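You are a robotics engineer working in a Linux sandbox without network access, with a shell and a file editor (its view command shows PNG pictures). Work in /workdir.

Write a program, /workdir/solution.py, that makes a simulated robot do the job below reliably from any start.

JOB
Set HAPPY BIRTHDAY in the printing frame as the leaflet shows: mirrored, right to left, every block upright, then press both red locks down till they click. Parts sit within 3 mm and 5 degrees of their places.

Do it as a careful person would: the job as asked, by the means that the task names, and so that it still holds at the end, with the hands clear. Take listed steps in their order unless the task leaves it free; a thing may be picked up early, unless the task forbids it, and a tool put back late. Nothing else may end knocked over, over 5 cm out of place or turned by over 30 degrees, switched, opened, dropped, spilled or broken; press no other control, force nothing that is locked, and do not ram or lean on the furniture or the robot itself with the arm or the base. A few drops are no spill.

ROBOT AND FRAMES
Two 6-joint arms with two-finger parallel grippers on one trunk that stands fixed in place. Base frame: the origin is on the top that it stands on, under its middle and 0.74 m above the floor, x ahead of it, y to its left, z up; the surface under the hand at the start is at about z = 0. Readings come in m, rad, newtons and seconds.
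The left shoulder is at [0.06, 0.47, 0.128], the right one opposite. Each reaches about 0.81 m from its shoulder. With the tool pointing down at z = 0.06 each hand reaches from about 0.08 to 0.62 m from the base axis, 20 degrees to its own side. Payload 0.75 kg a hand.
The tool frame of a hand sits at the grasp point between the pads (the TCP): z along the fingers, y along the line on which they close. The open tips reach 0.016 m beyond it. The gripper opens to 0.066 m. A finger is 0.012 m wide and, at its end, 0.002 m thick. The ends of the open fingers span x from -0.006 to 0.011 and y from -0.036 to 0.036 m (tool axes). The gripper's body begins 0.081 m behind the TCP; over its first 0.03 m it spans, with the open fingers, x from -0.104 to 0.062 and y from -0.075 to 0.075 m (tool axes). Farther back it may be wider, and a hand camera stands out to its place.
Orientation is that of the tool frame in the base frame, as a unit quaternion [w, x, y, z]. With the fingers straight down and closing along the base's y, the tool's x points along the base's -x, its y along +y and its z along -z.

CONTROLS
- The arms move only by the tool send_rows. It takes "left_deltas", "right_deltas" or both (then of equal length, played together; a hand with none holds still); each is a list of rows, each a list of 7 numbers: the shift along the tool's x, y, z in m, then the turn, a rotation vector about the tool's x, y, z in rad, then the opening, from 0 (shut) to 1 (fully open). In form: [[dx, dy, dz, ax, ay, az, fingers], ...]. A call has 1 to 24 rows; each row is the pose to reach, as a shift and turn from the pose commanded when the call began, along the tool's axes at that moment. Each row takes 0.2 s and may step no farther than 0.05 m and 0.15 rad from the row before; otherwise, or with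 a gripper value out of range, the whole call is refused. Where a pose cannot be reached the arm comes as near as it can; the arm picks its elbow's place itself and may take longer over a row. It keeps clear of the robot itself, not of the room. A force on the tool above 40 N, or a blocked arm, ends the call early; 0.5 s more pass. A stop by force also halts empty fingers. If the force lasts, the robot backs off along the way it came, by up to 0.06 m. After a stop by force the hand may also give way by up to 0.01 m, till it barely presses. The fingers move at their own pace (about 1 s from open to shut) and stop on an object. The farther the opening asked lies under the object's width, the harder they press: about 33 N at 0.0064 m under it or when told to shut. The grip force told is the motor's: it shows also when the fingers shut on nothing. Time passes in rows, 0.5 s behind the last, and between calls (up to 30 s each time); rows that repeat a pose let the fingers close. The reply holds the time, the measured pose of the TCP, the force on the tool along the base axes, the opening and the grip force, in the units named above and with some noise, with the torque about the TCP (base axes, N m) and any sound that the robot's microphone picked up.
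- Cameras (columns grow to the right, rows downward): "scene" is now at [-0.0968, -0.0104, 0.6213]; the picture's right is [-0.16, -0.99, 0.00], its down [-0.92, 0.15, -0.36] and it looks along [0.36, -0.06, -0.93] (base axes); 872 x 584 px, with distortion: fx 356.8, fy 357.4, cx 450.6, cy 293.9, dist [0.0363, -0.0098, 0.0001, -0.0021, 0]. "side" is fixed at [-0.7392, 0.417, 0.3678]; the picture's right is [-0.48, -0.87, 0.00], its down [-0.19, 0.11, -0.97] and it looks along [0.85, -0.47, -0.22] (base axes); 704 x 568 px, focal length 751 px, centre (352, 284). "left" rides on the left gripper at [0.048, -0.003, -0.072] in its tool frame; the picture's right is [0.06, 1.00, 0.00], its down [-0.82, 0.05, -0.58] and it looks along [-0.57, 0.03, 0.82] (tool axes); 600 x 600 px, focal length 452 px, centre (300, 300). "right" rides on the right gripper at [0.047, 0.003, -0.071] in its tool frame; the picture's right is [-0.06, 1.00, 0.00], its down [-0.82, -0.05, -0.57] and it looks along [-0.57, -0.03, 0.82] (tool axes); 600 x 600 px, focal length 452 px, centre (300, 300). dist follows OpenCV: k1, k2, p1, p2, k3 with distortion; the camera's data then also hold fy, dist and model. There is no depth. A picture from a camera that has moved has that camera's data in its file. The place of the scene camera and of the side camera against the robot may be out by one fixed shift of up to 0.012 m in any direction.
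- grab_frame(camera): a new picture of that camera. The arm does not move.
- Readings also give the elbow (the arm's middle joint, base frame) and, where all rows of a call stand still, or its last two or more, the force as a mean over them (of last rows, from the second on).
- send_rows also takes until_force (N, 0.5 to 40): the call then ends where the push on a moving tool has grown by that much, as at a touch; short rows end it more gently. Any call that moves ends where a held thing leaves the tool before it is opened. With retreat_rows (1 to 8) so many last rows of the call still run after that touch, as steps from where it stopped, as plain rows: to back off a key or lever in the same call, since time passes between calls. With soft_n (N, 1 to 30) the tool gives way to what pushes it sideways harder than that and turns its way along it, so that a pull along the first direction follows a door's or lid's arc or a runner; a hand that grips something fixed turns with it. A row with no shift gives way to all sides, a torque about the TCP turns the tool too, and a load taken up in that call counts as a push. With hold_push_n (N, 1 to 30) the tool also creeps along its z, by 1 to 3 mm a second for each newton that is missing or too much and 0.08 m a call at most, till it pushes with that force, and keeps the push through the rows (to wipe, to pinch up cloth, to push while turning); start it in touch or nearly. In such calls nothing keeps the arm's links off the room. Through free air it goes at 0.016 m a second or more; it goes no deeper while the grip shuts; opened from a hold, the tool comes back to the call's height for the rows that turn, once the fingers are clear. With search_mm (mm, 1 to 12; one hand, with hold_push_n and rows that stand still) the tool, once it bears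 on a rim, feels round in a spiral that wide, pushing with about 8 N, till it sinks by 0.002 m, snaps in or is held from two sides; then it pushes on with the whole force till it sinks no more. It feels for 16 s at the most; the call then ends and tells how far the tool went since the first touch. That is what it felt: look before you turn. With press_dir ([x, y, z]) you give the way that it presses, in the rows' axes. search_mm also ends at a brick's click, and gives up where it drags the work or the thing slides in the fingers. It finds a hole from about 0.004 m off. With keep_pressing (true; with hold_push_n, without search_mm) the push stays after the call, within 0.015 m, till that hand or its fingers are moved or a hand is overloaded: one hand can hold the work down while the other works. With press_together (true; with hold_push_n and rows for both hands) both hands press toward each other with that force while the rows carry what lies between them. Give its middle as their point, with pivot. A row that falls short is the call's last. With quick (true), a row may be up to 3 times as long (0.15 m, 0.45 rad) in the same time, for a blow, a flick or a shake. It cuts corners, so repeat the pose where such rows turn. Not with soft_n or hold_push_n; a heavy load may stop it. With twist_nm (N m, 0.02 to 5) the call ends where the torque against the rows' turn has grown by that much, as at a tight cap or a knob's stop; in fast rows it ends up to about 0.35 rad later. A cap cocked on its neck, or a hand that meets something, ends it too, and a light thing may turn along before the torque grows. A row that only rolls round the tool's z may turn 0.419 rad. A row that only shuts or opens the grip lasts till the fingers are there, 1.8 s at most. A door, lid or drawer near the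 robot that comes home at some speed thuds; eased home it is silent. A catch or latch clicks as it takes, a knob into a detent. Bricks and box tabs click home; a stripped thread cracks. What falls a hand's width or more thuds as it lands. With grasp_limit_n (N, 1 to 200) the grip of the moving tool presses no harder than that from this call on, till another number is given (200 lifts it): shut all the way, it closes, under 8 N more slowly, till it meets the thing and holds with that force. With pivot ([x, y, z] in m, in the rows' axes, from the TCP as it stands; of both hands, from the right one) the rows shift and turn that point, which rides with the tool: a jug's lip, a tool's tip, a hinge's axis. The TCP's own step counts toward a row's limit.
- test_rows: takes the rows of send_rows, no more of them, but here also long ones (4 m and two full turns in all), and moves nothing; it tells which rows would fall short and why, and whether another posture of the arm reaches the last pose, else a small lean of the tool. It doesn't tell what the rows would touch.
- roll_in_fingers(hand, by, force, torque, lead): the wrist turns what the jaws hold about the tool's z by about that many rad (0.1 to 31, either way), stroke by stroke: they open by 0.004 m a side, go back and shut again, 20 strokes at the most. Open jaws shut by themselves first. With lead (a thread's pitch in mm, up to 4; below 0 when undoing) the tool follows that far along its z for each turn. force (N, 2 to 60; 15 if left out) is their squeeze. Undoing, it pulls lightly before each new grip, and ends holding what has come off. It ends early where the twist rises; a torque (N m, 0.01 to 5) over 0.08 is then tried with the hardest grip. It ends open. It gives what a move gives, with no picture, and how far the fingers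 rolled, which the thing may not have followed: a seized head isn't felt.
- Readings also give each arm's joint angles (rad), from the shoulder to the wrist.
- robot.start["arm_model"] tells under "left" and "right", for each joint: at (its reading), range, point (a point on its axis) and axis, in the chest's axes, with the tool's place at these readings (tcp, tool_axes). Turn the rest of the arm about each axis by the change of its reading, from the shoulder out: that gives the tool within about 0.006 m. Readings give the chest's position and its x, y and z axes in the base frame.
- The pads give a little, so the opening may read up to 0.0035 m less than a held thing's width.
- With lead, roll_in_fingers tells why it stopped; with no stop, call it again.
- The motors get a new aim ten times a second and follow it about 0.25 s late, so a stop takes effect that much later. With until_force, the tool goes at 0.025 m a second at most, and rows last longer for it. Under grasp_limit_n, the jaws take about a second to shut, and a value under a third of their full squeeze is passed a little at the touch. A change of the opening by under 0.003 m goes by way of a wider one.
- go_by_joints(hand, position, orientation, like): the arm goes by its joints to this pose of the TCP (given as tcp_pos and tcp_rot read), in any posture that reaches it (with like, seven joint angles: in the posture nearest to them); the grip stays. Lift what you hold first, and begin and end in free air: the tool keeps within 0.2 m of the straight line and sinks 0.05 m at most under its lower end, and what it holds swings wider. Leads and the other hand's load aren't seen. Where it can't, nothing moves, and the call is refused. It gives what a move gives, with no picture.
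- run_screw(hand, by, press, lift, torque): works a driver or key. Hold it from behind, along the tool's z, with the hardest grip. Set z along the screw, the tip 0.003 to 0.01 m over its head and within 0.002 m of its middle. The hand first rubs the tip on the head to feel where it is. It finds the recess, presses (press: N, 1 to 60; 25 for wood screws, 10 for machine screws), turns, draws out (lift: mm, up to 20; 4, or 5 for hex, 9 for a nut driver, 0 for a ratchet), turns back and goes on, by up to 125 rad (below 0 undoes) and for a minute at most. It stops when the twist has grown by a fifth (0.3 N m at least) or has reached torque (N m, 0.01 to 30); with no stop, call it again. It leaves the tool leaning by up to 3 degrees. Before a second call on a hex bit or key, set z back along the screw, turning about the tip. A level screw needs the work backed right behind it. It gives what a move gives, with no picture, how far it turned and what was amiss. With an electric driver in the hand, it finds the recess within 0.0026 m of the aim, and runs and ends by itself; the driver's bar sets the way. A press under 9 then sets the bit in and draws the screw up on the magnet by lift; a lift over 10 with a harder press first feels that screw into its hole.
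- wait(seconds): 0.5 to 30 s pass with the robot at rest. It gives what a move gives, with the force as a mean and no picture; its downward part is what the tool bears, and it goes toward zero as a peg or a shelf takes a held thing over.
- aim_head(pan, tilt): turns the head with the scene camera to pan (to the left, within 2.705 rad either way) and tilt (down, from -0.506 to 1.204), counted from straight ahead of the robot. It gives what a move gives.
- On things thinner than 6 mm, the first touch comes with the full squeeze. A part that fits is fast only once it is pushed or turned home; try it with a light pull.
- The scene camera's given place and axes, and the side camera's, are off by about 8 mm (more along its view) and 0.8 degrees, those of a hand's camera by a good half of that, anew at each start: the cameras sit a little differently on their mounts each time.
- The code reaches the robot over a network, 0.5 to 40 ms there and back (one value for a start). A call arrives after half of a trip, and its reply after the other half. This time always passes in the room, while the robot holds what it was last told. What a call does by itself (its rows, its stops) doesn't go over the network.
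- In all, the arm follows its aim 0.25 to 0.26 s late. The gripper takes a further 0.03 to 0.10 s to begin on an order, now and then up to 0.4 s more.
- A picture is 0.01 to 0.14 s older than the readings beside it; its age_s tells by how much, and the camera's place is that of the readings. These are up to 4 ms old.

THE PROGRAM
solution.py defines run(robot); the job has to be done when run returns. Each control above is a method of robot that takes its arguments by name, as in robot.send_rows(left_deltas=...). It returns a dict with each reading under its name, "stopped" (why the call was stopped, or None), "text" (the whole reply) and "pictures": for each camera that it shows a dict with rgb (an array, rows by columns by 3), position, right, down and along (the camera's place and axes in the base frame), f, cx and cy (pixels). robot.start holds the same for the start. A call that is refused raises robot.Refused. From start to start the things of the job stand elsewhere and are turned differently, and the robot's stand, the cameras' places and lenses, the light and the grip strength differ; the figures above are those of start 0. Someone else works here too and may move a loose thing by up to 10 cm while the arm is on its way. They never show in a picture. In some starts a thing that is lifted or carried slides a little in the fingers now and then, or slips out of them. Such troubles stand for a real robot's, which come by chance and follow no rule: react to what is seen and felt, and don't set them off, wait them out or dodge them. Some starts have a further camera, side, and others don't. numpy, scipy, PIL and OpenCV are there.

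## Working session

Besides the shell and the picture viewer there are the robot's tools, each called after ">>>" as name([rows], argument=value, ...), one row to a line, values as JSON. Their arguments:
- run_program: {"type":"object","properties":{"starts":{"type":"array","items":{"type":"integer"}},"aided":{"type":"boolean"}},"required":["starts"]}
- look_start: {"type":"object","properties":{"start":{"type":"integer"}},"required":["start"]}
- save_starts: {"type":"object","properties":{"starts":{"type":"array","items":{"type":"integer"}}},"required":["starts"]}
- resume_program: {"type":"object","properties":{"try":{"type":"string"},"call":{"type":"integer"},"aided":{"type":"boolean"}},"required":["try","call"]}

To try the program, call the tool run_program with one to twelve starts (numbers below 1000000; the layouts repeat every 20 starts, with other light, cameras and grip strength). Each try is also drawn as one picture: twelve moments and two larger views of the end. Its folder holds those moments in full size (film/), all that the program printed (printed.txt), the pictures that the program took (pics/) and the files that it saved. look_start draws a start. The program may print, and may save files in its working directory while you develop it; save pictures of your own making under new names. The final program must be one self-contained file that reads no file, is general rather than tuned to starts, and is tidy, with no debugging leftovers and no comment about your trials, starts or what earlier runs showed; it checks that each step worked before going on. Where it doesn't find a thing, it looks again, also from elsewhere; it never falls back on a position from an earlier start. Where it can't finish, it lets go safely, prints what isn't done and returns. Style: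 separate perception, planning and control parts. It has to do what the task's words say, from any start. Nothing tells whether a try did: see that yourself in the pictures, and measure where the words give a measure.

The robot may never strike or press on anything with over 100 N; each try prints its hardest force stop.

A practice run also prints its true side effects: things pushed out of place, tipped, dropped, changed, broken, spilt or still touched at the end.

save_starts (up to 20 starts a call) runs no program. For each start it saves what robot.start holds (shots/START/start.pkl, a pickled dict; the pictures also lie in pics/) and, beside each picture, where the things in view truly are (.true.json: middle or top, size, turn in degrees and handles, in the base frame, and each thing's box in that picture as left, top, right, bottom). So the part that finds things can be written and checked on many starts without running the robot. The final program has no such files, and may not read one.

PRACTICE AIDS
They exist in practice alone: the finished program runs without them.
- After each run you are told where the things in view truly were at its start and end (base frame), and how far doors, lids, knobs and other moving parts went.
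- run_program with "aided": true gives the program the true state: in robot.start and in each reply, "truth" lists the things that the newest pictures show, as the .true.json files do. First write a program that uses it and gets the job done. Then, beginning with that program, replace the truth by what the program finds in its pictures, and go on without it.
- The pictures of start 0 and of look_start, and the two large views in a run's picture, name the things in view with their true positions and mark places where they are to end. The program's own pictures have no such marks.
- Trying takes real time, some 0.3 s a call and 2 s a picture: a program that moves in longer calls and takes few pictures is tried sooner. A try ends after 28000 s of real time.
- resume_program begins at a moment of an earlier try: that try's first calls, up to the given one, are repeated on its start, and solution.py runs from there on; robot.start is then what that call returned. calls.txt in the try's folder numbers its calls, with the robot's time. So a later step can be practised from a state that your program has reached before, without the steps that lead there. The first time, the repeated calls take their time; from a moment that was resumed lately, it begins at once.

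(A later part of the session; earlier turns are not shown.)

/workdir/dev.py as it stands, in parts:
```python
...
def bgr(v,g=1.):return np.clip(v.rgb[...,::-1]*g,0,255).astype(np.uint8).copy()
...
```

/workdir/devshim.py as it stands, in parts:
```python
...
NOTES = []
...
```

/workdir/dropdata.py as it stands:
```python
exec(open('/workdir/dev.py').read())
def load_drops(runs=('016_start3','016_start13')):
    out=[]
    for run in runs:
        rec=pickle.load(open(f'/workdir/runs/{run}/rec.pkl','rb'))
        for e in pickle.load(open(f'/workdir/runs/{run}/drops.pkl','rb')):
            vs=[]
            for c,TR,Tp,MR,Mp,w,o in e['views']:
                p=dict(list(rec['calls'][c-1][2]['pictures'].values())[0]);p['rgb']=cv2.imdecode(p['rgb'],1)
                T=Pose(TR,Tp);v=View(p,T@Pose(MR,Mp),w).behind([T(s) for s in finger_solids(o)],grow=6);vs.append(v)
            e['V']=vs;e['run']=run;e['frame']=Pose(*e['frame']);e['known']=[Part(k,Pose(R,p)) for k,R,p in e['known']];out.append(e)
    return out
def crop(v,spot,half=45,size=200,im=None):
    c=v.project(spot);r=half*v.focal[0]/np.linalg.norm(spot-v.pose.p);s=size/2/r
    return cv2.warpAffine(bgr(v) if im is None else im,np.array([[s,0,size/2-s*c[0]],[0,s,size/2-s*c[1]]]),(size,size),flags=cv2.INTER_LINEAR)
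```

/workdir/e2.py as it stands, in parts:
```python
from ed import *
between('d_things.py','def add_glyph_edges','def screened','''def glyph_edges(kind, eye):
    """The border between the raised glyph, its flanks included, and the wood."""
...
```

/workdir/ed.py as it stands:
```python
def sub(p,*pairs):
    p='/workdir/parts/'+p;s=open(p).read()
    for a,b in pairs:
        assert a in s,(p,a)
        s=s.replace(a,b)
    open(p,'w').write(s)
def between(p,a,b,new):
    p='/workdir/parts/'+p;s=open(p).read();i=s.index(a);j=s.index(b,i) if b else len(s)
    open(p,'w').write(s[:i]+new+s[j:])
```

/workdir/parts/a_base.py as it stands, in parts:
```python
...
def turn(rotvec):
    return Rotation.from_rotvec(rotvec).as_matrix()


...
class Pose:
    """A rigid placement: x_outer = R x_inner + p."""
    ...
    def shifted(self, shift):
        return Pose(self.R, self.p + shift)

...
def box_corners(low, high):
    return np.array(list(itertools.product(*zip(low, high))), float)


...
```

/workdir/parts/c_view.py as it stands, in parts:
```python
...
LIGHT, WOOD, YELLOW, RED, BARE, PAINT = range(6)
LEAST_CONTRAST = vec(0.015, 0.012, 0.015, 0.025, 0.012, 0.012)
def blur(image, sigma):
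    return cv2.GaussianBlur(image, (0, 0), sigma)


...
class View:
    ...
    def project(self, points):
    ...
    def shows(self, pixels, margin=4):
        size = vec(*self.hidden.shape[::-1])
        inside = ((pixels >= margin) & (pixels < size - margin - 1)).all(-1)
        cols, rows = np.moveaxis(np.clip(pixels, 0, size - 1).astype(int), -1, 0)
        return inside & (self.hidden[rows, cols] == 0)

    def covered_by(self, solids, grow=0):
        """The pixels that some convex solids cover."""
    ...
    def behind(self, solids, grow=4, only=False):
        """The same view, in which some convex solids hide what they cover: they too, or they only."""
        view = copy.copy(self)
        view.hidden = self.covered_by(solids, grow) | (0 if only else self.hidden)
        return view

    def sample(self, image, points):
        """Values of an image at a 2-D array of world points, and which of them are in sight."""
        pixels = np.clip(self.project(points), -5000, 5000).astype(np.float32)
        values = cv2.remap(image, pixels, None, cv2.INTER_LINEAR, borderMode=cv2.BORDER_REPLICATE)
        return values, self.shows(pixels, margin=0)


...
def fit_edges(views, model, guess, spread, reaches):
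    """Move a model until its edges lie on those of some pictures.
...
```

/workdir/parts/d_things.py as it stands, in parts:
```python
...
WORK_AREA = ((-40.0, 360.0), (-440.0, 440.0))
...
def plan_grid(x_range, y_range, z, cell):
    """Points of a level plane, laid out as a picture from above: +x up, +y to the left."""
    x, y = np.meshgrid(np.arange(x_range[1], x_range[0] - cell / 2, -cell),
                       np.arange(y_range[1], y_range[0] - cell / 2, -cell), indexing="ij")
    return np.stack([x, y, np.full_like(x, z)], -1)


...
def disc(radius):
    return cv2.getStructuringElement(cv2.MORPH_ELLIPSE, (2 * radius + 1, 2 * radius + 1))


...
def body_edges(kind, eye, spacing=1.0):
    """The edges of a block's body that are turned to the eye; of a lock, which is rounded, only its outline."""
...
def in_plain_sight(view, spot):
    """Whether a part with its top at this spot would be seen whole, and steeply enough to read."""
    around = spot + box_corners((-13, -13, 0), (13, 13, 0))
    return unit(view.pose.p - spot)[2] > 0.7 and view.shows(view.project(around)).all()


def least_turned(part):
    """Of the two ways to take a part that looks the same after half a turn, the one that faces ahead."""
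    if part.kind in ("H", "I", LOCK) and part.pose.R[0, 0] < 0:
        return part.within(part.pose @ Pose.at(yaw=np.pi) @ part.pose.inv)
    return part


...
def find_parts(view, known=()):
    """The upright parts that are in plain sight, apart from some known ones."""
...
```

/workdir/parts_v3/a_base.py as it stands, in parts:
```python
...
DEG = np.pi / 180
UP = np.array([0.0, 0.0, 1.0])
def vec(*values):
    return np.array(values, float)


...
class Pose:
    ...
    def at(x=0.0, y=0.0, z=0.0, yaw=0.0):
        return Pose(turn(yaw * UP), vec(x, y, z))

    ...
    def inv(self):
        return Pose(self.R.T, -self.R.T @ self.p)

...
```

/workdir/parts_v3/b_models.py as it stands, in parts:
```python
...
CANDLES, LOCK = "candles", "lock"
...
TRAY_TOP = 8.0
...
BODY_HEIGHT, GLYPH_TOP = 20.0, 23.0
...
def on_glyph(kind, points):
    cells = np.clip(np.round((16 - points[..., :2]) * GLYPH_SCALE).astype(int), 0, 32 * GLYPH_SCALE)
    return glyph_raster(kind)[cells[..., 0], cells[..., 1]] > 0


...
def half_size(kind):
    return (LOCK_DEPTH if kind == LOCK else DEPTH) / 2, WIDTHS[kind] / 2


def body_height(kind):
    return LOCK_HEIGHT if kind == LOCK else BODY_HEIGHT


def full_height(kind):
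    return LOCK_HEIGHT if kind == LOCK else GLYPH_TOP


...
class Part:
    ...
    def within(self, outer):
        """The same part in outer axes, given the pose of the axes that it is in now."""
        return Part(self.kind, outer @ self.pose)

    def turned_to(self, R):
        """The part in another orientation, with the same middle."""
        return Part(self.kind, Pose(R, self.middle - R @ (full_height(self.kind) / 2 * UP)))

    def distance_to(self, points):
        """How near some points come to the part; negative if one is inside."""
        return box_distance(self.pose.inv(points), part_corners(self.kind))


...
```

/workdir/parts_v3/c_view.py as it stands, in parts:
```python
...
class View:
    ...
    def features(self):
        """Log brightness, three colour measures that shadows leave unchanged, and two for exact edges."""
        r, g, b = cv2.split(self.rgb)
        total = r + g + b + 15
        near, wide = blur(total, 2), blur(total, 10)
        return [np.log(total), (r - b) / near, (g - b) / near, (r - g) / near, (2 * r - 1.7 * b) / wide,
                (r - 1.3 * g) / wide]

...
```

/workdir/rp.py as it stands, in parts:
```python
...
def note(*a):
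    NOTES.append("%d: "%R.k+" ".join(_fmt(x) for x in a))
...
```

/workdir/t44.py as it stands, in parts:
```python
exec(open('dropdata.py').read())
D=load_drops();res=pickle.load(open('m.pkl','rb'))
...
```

View /workdir/v/m.png

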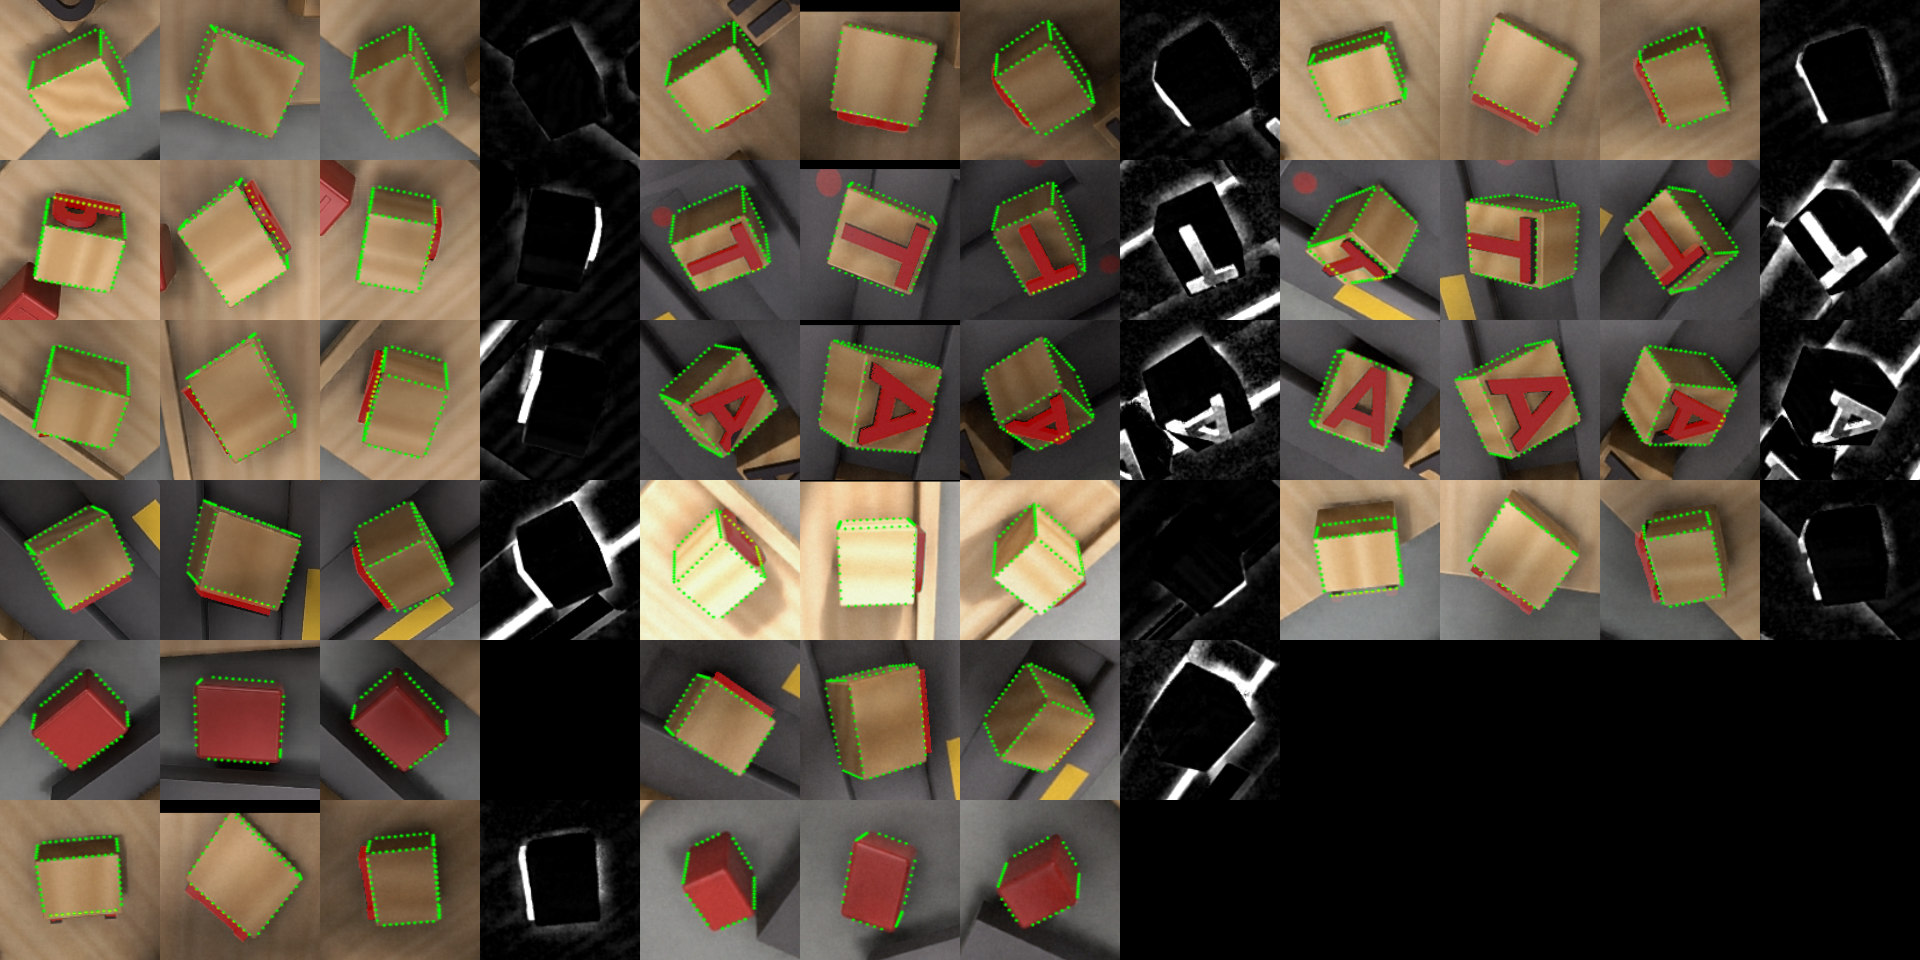

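```bash
cd /workdir; cat > parts/d_tumbled.py <<'E'

# ---- parts that have tumbled -------------------------------------------------------------------------

EDGE_DIRECTIONS = 12
CUBE_TURNS = Rotation.create_group("O").as_matrix().round()
AXIS_SWAPS = [R for R in CUBE_TURNS if (R.sum(0)[:2] > 0).all()]  # the six ways to name a box's axes
HALF_TURNS = [R for R in CUBE_TURNS if R.diagonal().all()]  # after these a box looks the same
LYING = [turn(yaw * DEG * UP) @ np.roll(np.eye(3), k, 0) for k in range(3) for yaw in range(0, 180, 15)]
LEANING = [turn(vec(x, y, 0) * DEG) @ R for x, y in itertools.product(range(-45, 46, 15), repeat=2)
           if np.hypot(x, y) < 47 for R in LYING]


class EdgeMaps:
    """For each direction, how clear an edge of a part runs that way within some pixels of each pixel."""

    def __init__(self, view, kind, slack):
        feature = PAINT if kind == LOCK else LIGHT
        fine, wide = (np.dstack(np.gradient(blur(view.features[feature], sigma))) for sigma in (1.2, 3.5))
        maps = []
        for angle in np.arange(EDGE_DIRECTIONS) * np.pi / EDGE_DIRECTIONS:
            across, along = vec(np.cos(angle), -np.sin(angle)), vec(np.sin(angle), np.cos(angle))
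            contrast = (abs(fine @ across) - abs(fine @ along) - 0.8 * abs(wide @ across)) / LEAST_CONTRAST[feature]
            clear = np.clip((contrast - 0.3) / 1.2, 0, 1) * (view.hidden == 0)
            maps.append(blur(cv2.dilate(clear, disc(slack)), slack / 2))
        self.view, self.maps = view, np.array(maps)

    def scores(self, part, middles):
        """How well the edges of a part's body are borne out, with its middle moved to each of some pixels."""
        table = body_edges(part.kind, part.pose.inv(self.view.pose.p), spacing=5).table
        pixels, ahead = (self.view.project(part.pose(table[:, 0:3] + k * table[:, 3:6])) for k in (0, 1))
        directions = np.arctan2(*(ahead - pixels).T[::-1]) / np.pi * EDGE_DIRECTIONS
        cells = np.c_[np.round(directions) % EDGE_DIRECTIONS, (pixels - self.view.project(part.middle))[:, ::-1]]
        strides = np.array(self.maps.strides) // self.maps.itemsize
        places = np.round(cells).astype(int) @ strides
        return self.maps.take(places[:, None] + np.round(middles).astype(int) @ strides[:0:-1], mode="clip").mean(0)


def match_body(edge_maps, kind, middles, orientations):
    """For each orientation, the best of some places for a part's middle, and its score; the best first."""
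    pixels, matches = [maps.view.project(middles) for maps in edge_maps], []
    for R in orientations:
        part = Part(kind, Pose(R, np.zeros(3))).moved_to(middles.mean(0))
        scores = np.mean([maps.scores(part, own) for maps, own in zip(edge_maps, pixels)], 0)
        matches.append((part.moved_to(middles[scores.argmax()]), scores.max()))
    return sorted(matches, key=lambda match: -match[1])


def spot_bodies(view, kind):
    """Where something of a part's colour and size seems to lie; the likeliest spot first."""
    grid = plan_grid(*WORK_AREA, TRAY_TOP + 12, 1.5)
    colour, in_sight = view.sample(blur(view.features[RED if kind == LOCK else WOOD], 6), grid)
    points = grid[(colour > (0.2 if kind == LOCK else 0.06)) & in_sight]
    tiles, maps = points[:, :2] // 50, EdgeMaps(view, kind, slack=2)
    matches = [match_body([maps], kind, points[(tiles == tile).all(1)], LYING)[0] for tile in np.unique(tiles, axis=0)]
    matches.sort(key=lambda match: -match[1])
    note("  bodies", [(p.middle, s) for p, s in matches[:5]])  # dev
    return [part.middle for part, score in matches if score > 0.55 and in_plain_sight(view, part.middle)]


def ink_evidence(view, valleys, part):
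    """How much of a block's picture is dark and pale where its glyph would show, less a share for doubt."""
    x, y = half_size(part.kind)
    body = view.covered_by([part.pose(box_corners((-x, -y, 0), (x, y, BODY_HEIGHT)))]) > 0
    grid = plan_grid((-x, x), (-y, y), 0, 0.3)
    points = grid[on_glyph(part.kind, grid)] + np.linspace(BODY_HEIGHT + 0.5, GLYPH_TOP, 6)[:, None, None] * UP
    pixels = view.project(part.pose(points))
    glyph = np.zeros_like(body)
    glyph[tuple(np.round(pixels[view.shows(pixels)]).astype(int).T[::-1])] = True
    if part.pose.inv(view.pose.p)[2] < BODY_HEIGHT:
        glyph &= ~body
    if not body.any():
        return 0.0
    wood = view.features[WOOD]
    pale = np.clip(2.2 - 2 * wood[glyph] / max(np.median(wood[body]), 0.05), 0, 1)
    return (np.clip(valleys[glyph] / 0.6, 0, 1) * pale - 0.2).sum() / (body | glyph).sum()


def read_tumbled(views, kind, spot):
    """A part in whatever way it lies near a spot, from close pictures; None if they don't show one.

    Its body's edges tell the pose but for half turns, and the ink tells on which side the glyph is.
    """
    def fit_body(some_views, part, spread, reaches):
        fit = fit_edges(some_views, lambda eye, _: body_edges(kind, eye), part.pose, spread, reaches)
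        return Part(kind, fit.pose), fit.support

    near = np.arange(-16, 17, 2)
    middles = np.array(list(itertools.product(spot[0] + near, spot[1] + near, np.arange(7, 44, 3))))
    matches = match_body([EdgeMaps(view, kind, slack=3) for view in views], kind, middles, LEANING)
    valleys = [cv2.morphologyEx(blur(view.features[LIGHT], 0.7), cv2.MORPH_BLACKHAT, disc(9)) for view in views]
    readings = []
    for (guess, _), swap in itertools.product(matches[:3], AXIS_SWAPS):
        part, _ = fit_body(views, guess.body_turned(swap), [3] * 3 + [0.15] * 3, (8, 5, 3, 2))
        singly, supports = zip(*(fit_body([view], part, [1] * 3 + [0.01] * 3, (5, 3, 2)) for view in views))
        for half_turn in HALF_TURNS:
            turned = part.body_turned(half_turn)
            if kind == LOCK:
                evidence = 0.001 * turned.pose.R[2, 2]
            else:
                evidence = np.mean([ink_evidence(view, valley, seen.body_turned(half_turn))
                                    for view, valley, seen in zip(views, valleys, singly)])
            readings.append((np.mean(supports) + 8 * evidence, np.mean(supports), turned))
    _, support, part = max(readings, key=lambda reading: reading[0])
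    note("  tumbled", kind, matches[0][1], support, _, part.middle, part.bottom, part.pose.tilt / DEG)  # dev
    return part if support > 0.62 else None
E
cat > e3.py <<'E'
from ed import *
sub('b_models.py',('''    def turned_to(self, R):
        """The part in another orientation, with the same middle."""
        return Part(self.kind, Pose(R, self.middle - R @ (full_height(self.kind) / 2 * UP)))
''','''    def moved_to(self, middle):
        return Part(self.kind, self.pose.shifted(middle - self.middle))

    def turned_to(self, R):
        """The part in another orientation, with the same middle."""
        return Part(self.kind, Pose(R, self.pose.p)).moved_to(self.middle)

    def body_turned(self, R):
        """The part after a turn, in its own axes, about the middle of its body."""
        middle = body_height(self.kind) / 2 * UP
        return Part(self.kind, self.pose @ Pose(R, middle - R @ middle))
'''))
sub('d_things.py',("part.within(part.pose @ Pose.at(yaw=np.pi) @ part.pose.inv)","part.body_turned(turn(np.pi * UP))"))
E
python3 e3.py; cat > t45.py <<'E'
exec(open('dropdata.py').read())
D=load_drops();rows=[]
for i,e in enumerate(D):
    t=time.time();v=e['V'][0];kind=e['kind']
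    ECHO=False
    seen=find_parts(v,[]);known=e['known']+seen
    S=spot_bodies(v.behind([p.corners for p in known],2),kind);t1=time.time()-t
    im=bgr(v)
    for k,s in enumerate(S):cv2.circle(im,tuple(v.project(s).astype(int)),30,(0,255,0) if k else (0,0,255),2)
    for p in seen:
        if all(q.distance_to(p.middle[None])>3 for q in e['known']):cv2.putText(im,p.kind,tuple(v.project(p.middle).astype(int)),0,1,(255,255,0),2)
    cv2.putText(im,f"{i} {kind}",(3,34),0,1,(0,255,0),2);rows.append(cv2.resize(im[:480],(325,260),interpolation=cv2.INTER_AREA))
    print(i,kind,round(t1,1),e['truth'] and e['spot'],NOTES[-1][10:160])
while len(rows)%6:rows.append(rows[0]*0)
cv2.imwrite('v/m.png',np.vstack([np.hstack(rows[k:k+6]) for k in range(0,len(rows),6)]))
E
python3 t45.py
```

```text
0 R 1.4 [  88. -150.   20.] s (([94.5 -149.5 20.0] 0.89) ([93.0 -151.0 20.0] 0.80) ([120.0 24.5 20.0] 0.75) ([123.0 50.0 20.0] 0.75) ([112.5 -25.0 20.0] 0.74))
1 P 1.1 [  86. -298.   18.] s (([93.0 -298.0 20.0] 0.91) ([94.5 -148.0 20.0] 0.85) ([112.5 -19.0 20.0] 0.82) ([117.0 20.0 20.0] 0.81) ([88.5 -301.0 20.0] 0.78))
2 Y 1.1 [ 254. -179.   19.] s (([258.0 -179.5 20.0] 0.87) ([264.0 -202.0 20.0] 0.64) ([273.0 149.0 20.0] 0.62) ([271.5 153.5 20.0] 0.62) ([223.5 101.0 20.0] 0.56))
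3 P 1.6 [125. -47.  22.] s (([123.0 54.5 20.0] 0.81) ([120.0 29.0 20.0] 0.80) ([93.0 -151.0 20.0] 0.78) ([94.5 -149.5 20.0] 0.77) ([193.5 56.0 20.0] 0.72))
4 lock 0.5 None s (([73.5 176.0 20.0] 0.34) ([78.0 149.0 20.0] 0.26))
5 H 1.5 [175. -52.  20.] s (([267.0 -85.0 20.0] 0.87) ([129.0 -46.0 20.0] 0.77) ([133.5 -50.5 20.0] 0.74) ([93.0 -149.5 20.0] 0.73) ([196.5 59.0 20.0] 0.73))
6 I 1.8 [118. 230.  14.] s (([250.5 -59.5 20.0] 0.99) ([115.5 237.5 20.0] 0.96) ([81.0 -139.0 20.0] 0.91) ([249.0 -59.5 20.0] 0.89) ([118.5 -34.0 20.0] 0.89))
7 B 1.3 [ 88. 276.  18.] s (([249.0 -61.0 20.0] 0.99) ([250.5 -62.5 20.0] 0.99) ([85.5 281.0 20.0] 0.91) ([117.0 -41.5 20.0] 0.88) ([120.0 -50.5 20.0] 0.82))
8 T 1.5 [158.  72.  29.] s (([253.5 -73.0 20.0] 0.98) ([79.5 -290.5 20.0] 0.94) ([117.0 -44.5 20.0] 0.94) ([79.5 -146.5 20.0] 0.92) ([244.5 -176.5 20.0] 0.92))
9 D 1.1 None s (([82.5 -287.5 20.0] 0.96) ([324.0 -64.0 20.0] 0.96) ([256.5 -74.5 20.0] 0.91) ([244.5 -181.0 20.0] 0.81) ([75.0 -301.0 20.0] 0.81))
10 A 1.6 [178.   5.  24.] s (([117.0 -44.5 20.0] 0.95) ([81.0 -289.0 20.0] 0.93) ([253.5 -74.5 20.0] 0.90) ([78.0 -149.5 20.0] 0.90) ([78.0 -152.5 20.0] 0.89))
11 E 1.8 None s (([252.0 -67.0 20.0] 0.99) ([78.0 -146.5 20.0] 0.98) ([78.0 -154.0 20.0] 0.98) ([319.5 -52.0 20.0] 0.97) ([157.5 131.0 20.0] 0.96))
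12 R 1.6 None s (([103.5 42.5 20.0] 0.66) ([127.5 -55.0 20.0] 0.64) ([121.5 57.5 20.0] 0.64) ([121.5 -34.0 20.0] 0.63) ([237.0 158.0 20.0] 0.53))
13 P 1.2 [  38. -300.   21.] s (([31.5 -299.5 20.0] 0.86) ([-28.5 -68.5 20.0] 0.81) ([30.0 -301.0 20.0] 0.74) ([27.0 122.0 20.0] 0.60) ([115.5 48.5 20.0] 0.58))
14 Y 1.5 None s (([112.5 27.5 20.0] 0.76) ([127.5 -29.5 20.0] 0.74) ([135.0 -59.5 20.0] 0.70) ([246.0 155.0 20.0] 0.64) ([247.5 144.5 20.0] 0.63))
15 P 1.5 [160. -62.  20.] s (([151.5 -59.5 20.0] 0.90) ([150.0 -40.0 20.0] 0.77) ([127.5 60.5 20.0] 0.76) ([115.5 20.0 20.0] 0.74) ([148.5 -50.5 20.0] 0.72))
16 lock 0.5 None s (([237.0 -109.0 20.0] 1.00) ([238.5 -100.0 20.0] 0.55) ([33.0 221.0 20.0] 0.14))
17 H 1.5 [208. -39.  20.] s (([250.5 3.5 20.0] 0.87) ([249.0 5.0 20.0] 0.87) ([151.5 -59.5 20.0] 0.84) ([174.0 74.0 20.0] 0.76) ([247.5 -1.0 20.0] 0.74))
18 I 1.7 [111. 254.  14.] s (([238.5 15.5 20.0] 0.93) ([102.0 257.0 20.0] 0.90) ([141.0 -94.0 20.0] 0.85) ([117.0 -26.5 20.0] 0.84) ([108.0 15.5 20.0] 0.82))
19 B 1.1 None s (([144.0 -65.5 20.0] 0.92) ([139.5 -40.0 20.0] 0.77) ([99.0 257.0 20.0] 0.74) ([108.0 14.0 20.0] 0.72) ([150.0 -82.0 20.0] 0.71))
20 T 1.3 [137.  56.  24.] s (([327.0 -226.0 20.0] 0.95) ([19.5 -308.5 20.0] 0.94) ([144.0 -67.0 20.0] 0.90) ([21.0 -299.5 20.0] 0.86) ([144.0 -44.5 20.0] 0.77))
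21 D 1.2 None s (([309.0 24.5 20.0] 0.93) ([328.5 -220.0 20.0] 0.89) ([247.5 9.5 20.0] 0.84) ([145.5 -64.0 20.0] 0.84) ([150.0 -62.5 20.0] 0.75))
22 candles 1.5 None s (([142.5 -67.0 20.0] 0.91) ([118.5 59.0 20.0] 0.86) ([238.5 15.5 20.0] 0.85) ([120.0 48.5 20.0] 0.83) ([141.0 -35.5 20.0] 0.81))
23 Y 1.6 None s (([324.0 -218.5 20.0] 0.96) ([144.0 -68.5 20.0] 0.92) ([118.5 66.5 20.0] 0.89) ([240.0 11.0 20.0] 0.87) ([120.0 48.5 20.0] 0.80))
24 A 1.7 [194.  19.  24.] s (([18.0 -307.0 20.0] 0.95) ([328.5 -226.0 20.0] 0.91) ([147.0 -67.0 20.0] 0.87) ([19.5 -299.5 20.0] 0.78) ([169.5 83.0 20.0] 0.77))
25 E 1.9 None s (([193.5 132.5 20.0] 0.99) ([187.5 267.5 20.0] 0.98) ([243.0 15.5 20.0] 0.96) ([141.0 168.5 20.0] 0.95) ([103.5 254.0 20.0] 0.89))
```

View /workdir/v/m.png

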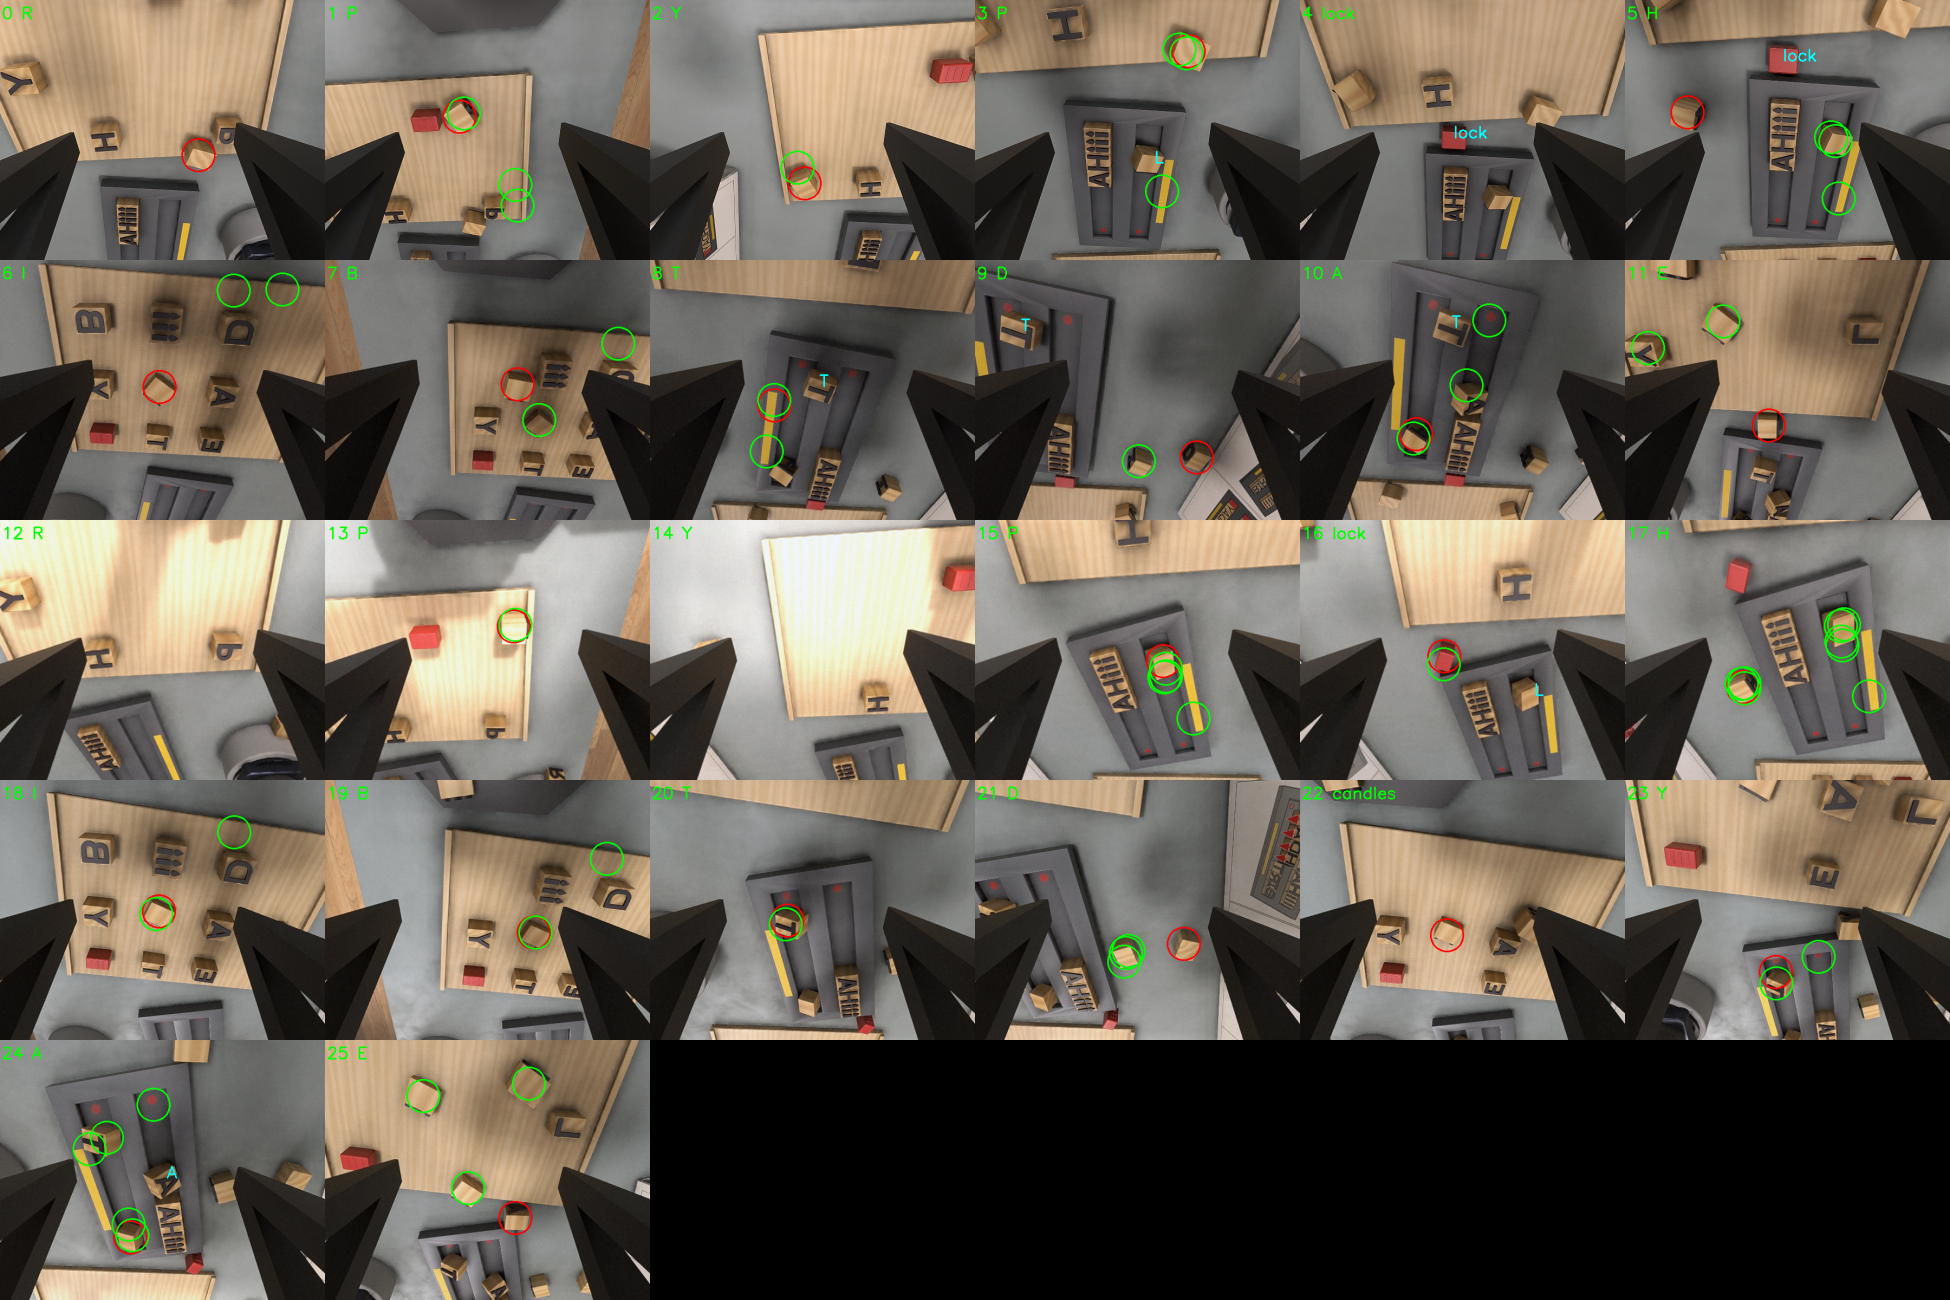

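```bash
cd /workdir; cat > t46.py <<'E'
import re,glob,numpy as np,collections
S=collections.defaultdict(list)
for f in glob.glob('runs/01[457]_*/notes.txt'):
    for l in open(f):
        if re.match(r'\d+: \(\(',l):
            for k,s,x,y,z in re.findall(r'\((\w+) ([\d.]+) \[(\S+) (\S+) (\S+)\]\)',l):
                S['lock' if k=='lock' else 'block'].append((float(s),k,f[5:16],l.split(':')[0],x,y,z))
for k,v in S.items():
    s=np.array([a[0] for a in v]);print(k,len(s),np.histogram(s,[0,.6,.65,.7,.72,.75,.78,.8,.82,.85,.88,.9,.95,1.01])[0])
    print(sorted(a for a in v if .66<a[0]<.86)[:30])
E
python3 t46.py
```

```text
block 1598 [  38    3    0    0    0    0    0    0   14   75  228 1217   23]
[(0.82, 'B', '015_start11', '25', '61.5', '304.4', '3.8'), (0.82, 'P', '014_start13', '39', '54.2', '-293.6', '5.5'), (0.82, 'R', '015_start16', '41', '123.7', '-171.5', '6.5'), (0.83, 'B', '017_start27', '25', '62.5', '308.3', '4.3'), (0.83, 'H', '017_start27', '37', '183.7', '-184.8', '8.4'), (0.83, 'R', '017_start27', '41', '126.3', '-184.5', '6.8'), (0.84, 'B', '014_start3/', '25', '56.9', '294.5', '5.2'), (0.84, 'B', '015_start17', '176', '48.9', '273.8', '8.3'), (0.84, 'B', '015_start18', '25', '58.7', '299.2', '4.2'), (0.84, 'B', '017_start20', '25', '52.2', '300.2', '5.2'), (0.84, 'B', '017_start31', '25', '61.5', '305.0', '5.7'), (0.84, 'T', '015_start11', '23', '115.2', '181.7', '7.5'), (0.84, 'candles', '014_start13', '25', '107.5', '307.9', '6.7'), (0.84, 'candles', '017_start27', '52', '151.6', '-261.6', '7.6'), (0.85, 'B', '015_start12', '165', '59.4', '319.9', '7.8'), (0.85, 'B', '015_start12', '25', '59.4', '319.3', '6.4'), (0.85, 'B', '017_start22', '25', '51.8', '302.7', '5.3'), (0.85, 'B', '017_start26', '35', '65.8', '303.6', '6.8'), (0.85, 'E', '014_start3/',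 '213', '175.8', '173.0', '7.0'), (0.85, 'H', '017_start27', '39', '184.8', '-184.2', '7.8'), (0.85, 'R', '017_start21', '41', '114.7', '-171.1', '6.8'), (0.85, 'R', '017_start27', '89', '126.0', '-184.2', '7.0'), (0.85, 'T', '015_start11', '25', '114.8', '181.8', '7.5')]
lock 232 [  1   1   1   0   0   0   2   0   1   1   1   6 218]
[(0.78, 'lock', '017_start25', '575', '121.4', '-192.8', '8.7'), (0.78, 'lock', '017_start25', '586', '121.3', '-192.5', '7.7'), (0.84, 'lock', '014_start8/', '49', '134.8', '-304.1', '7.5')]
```

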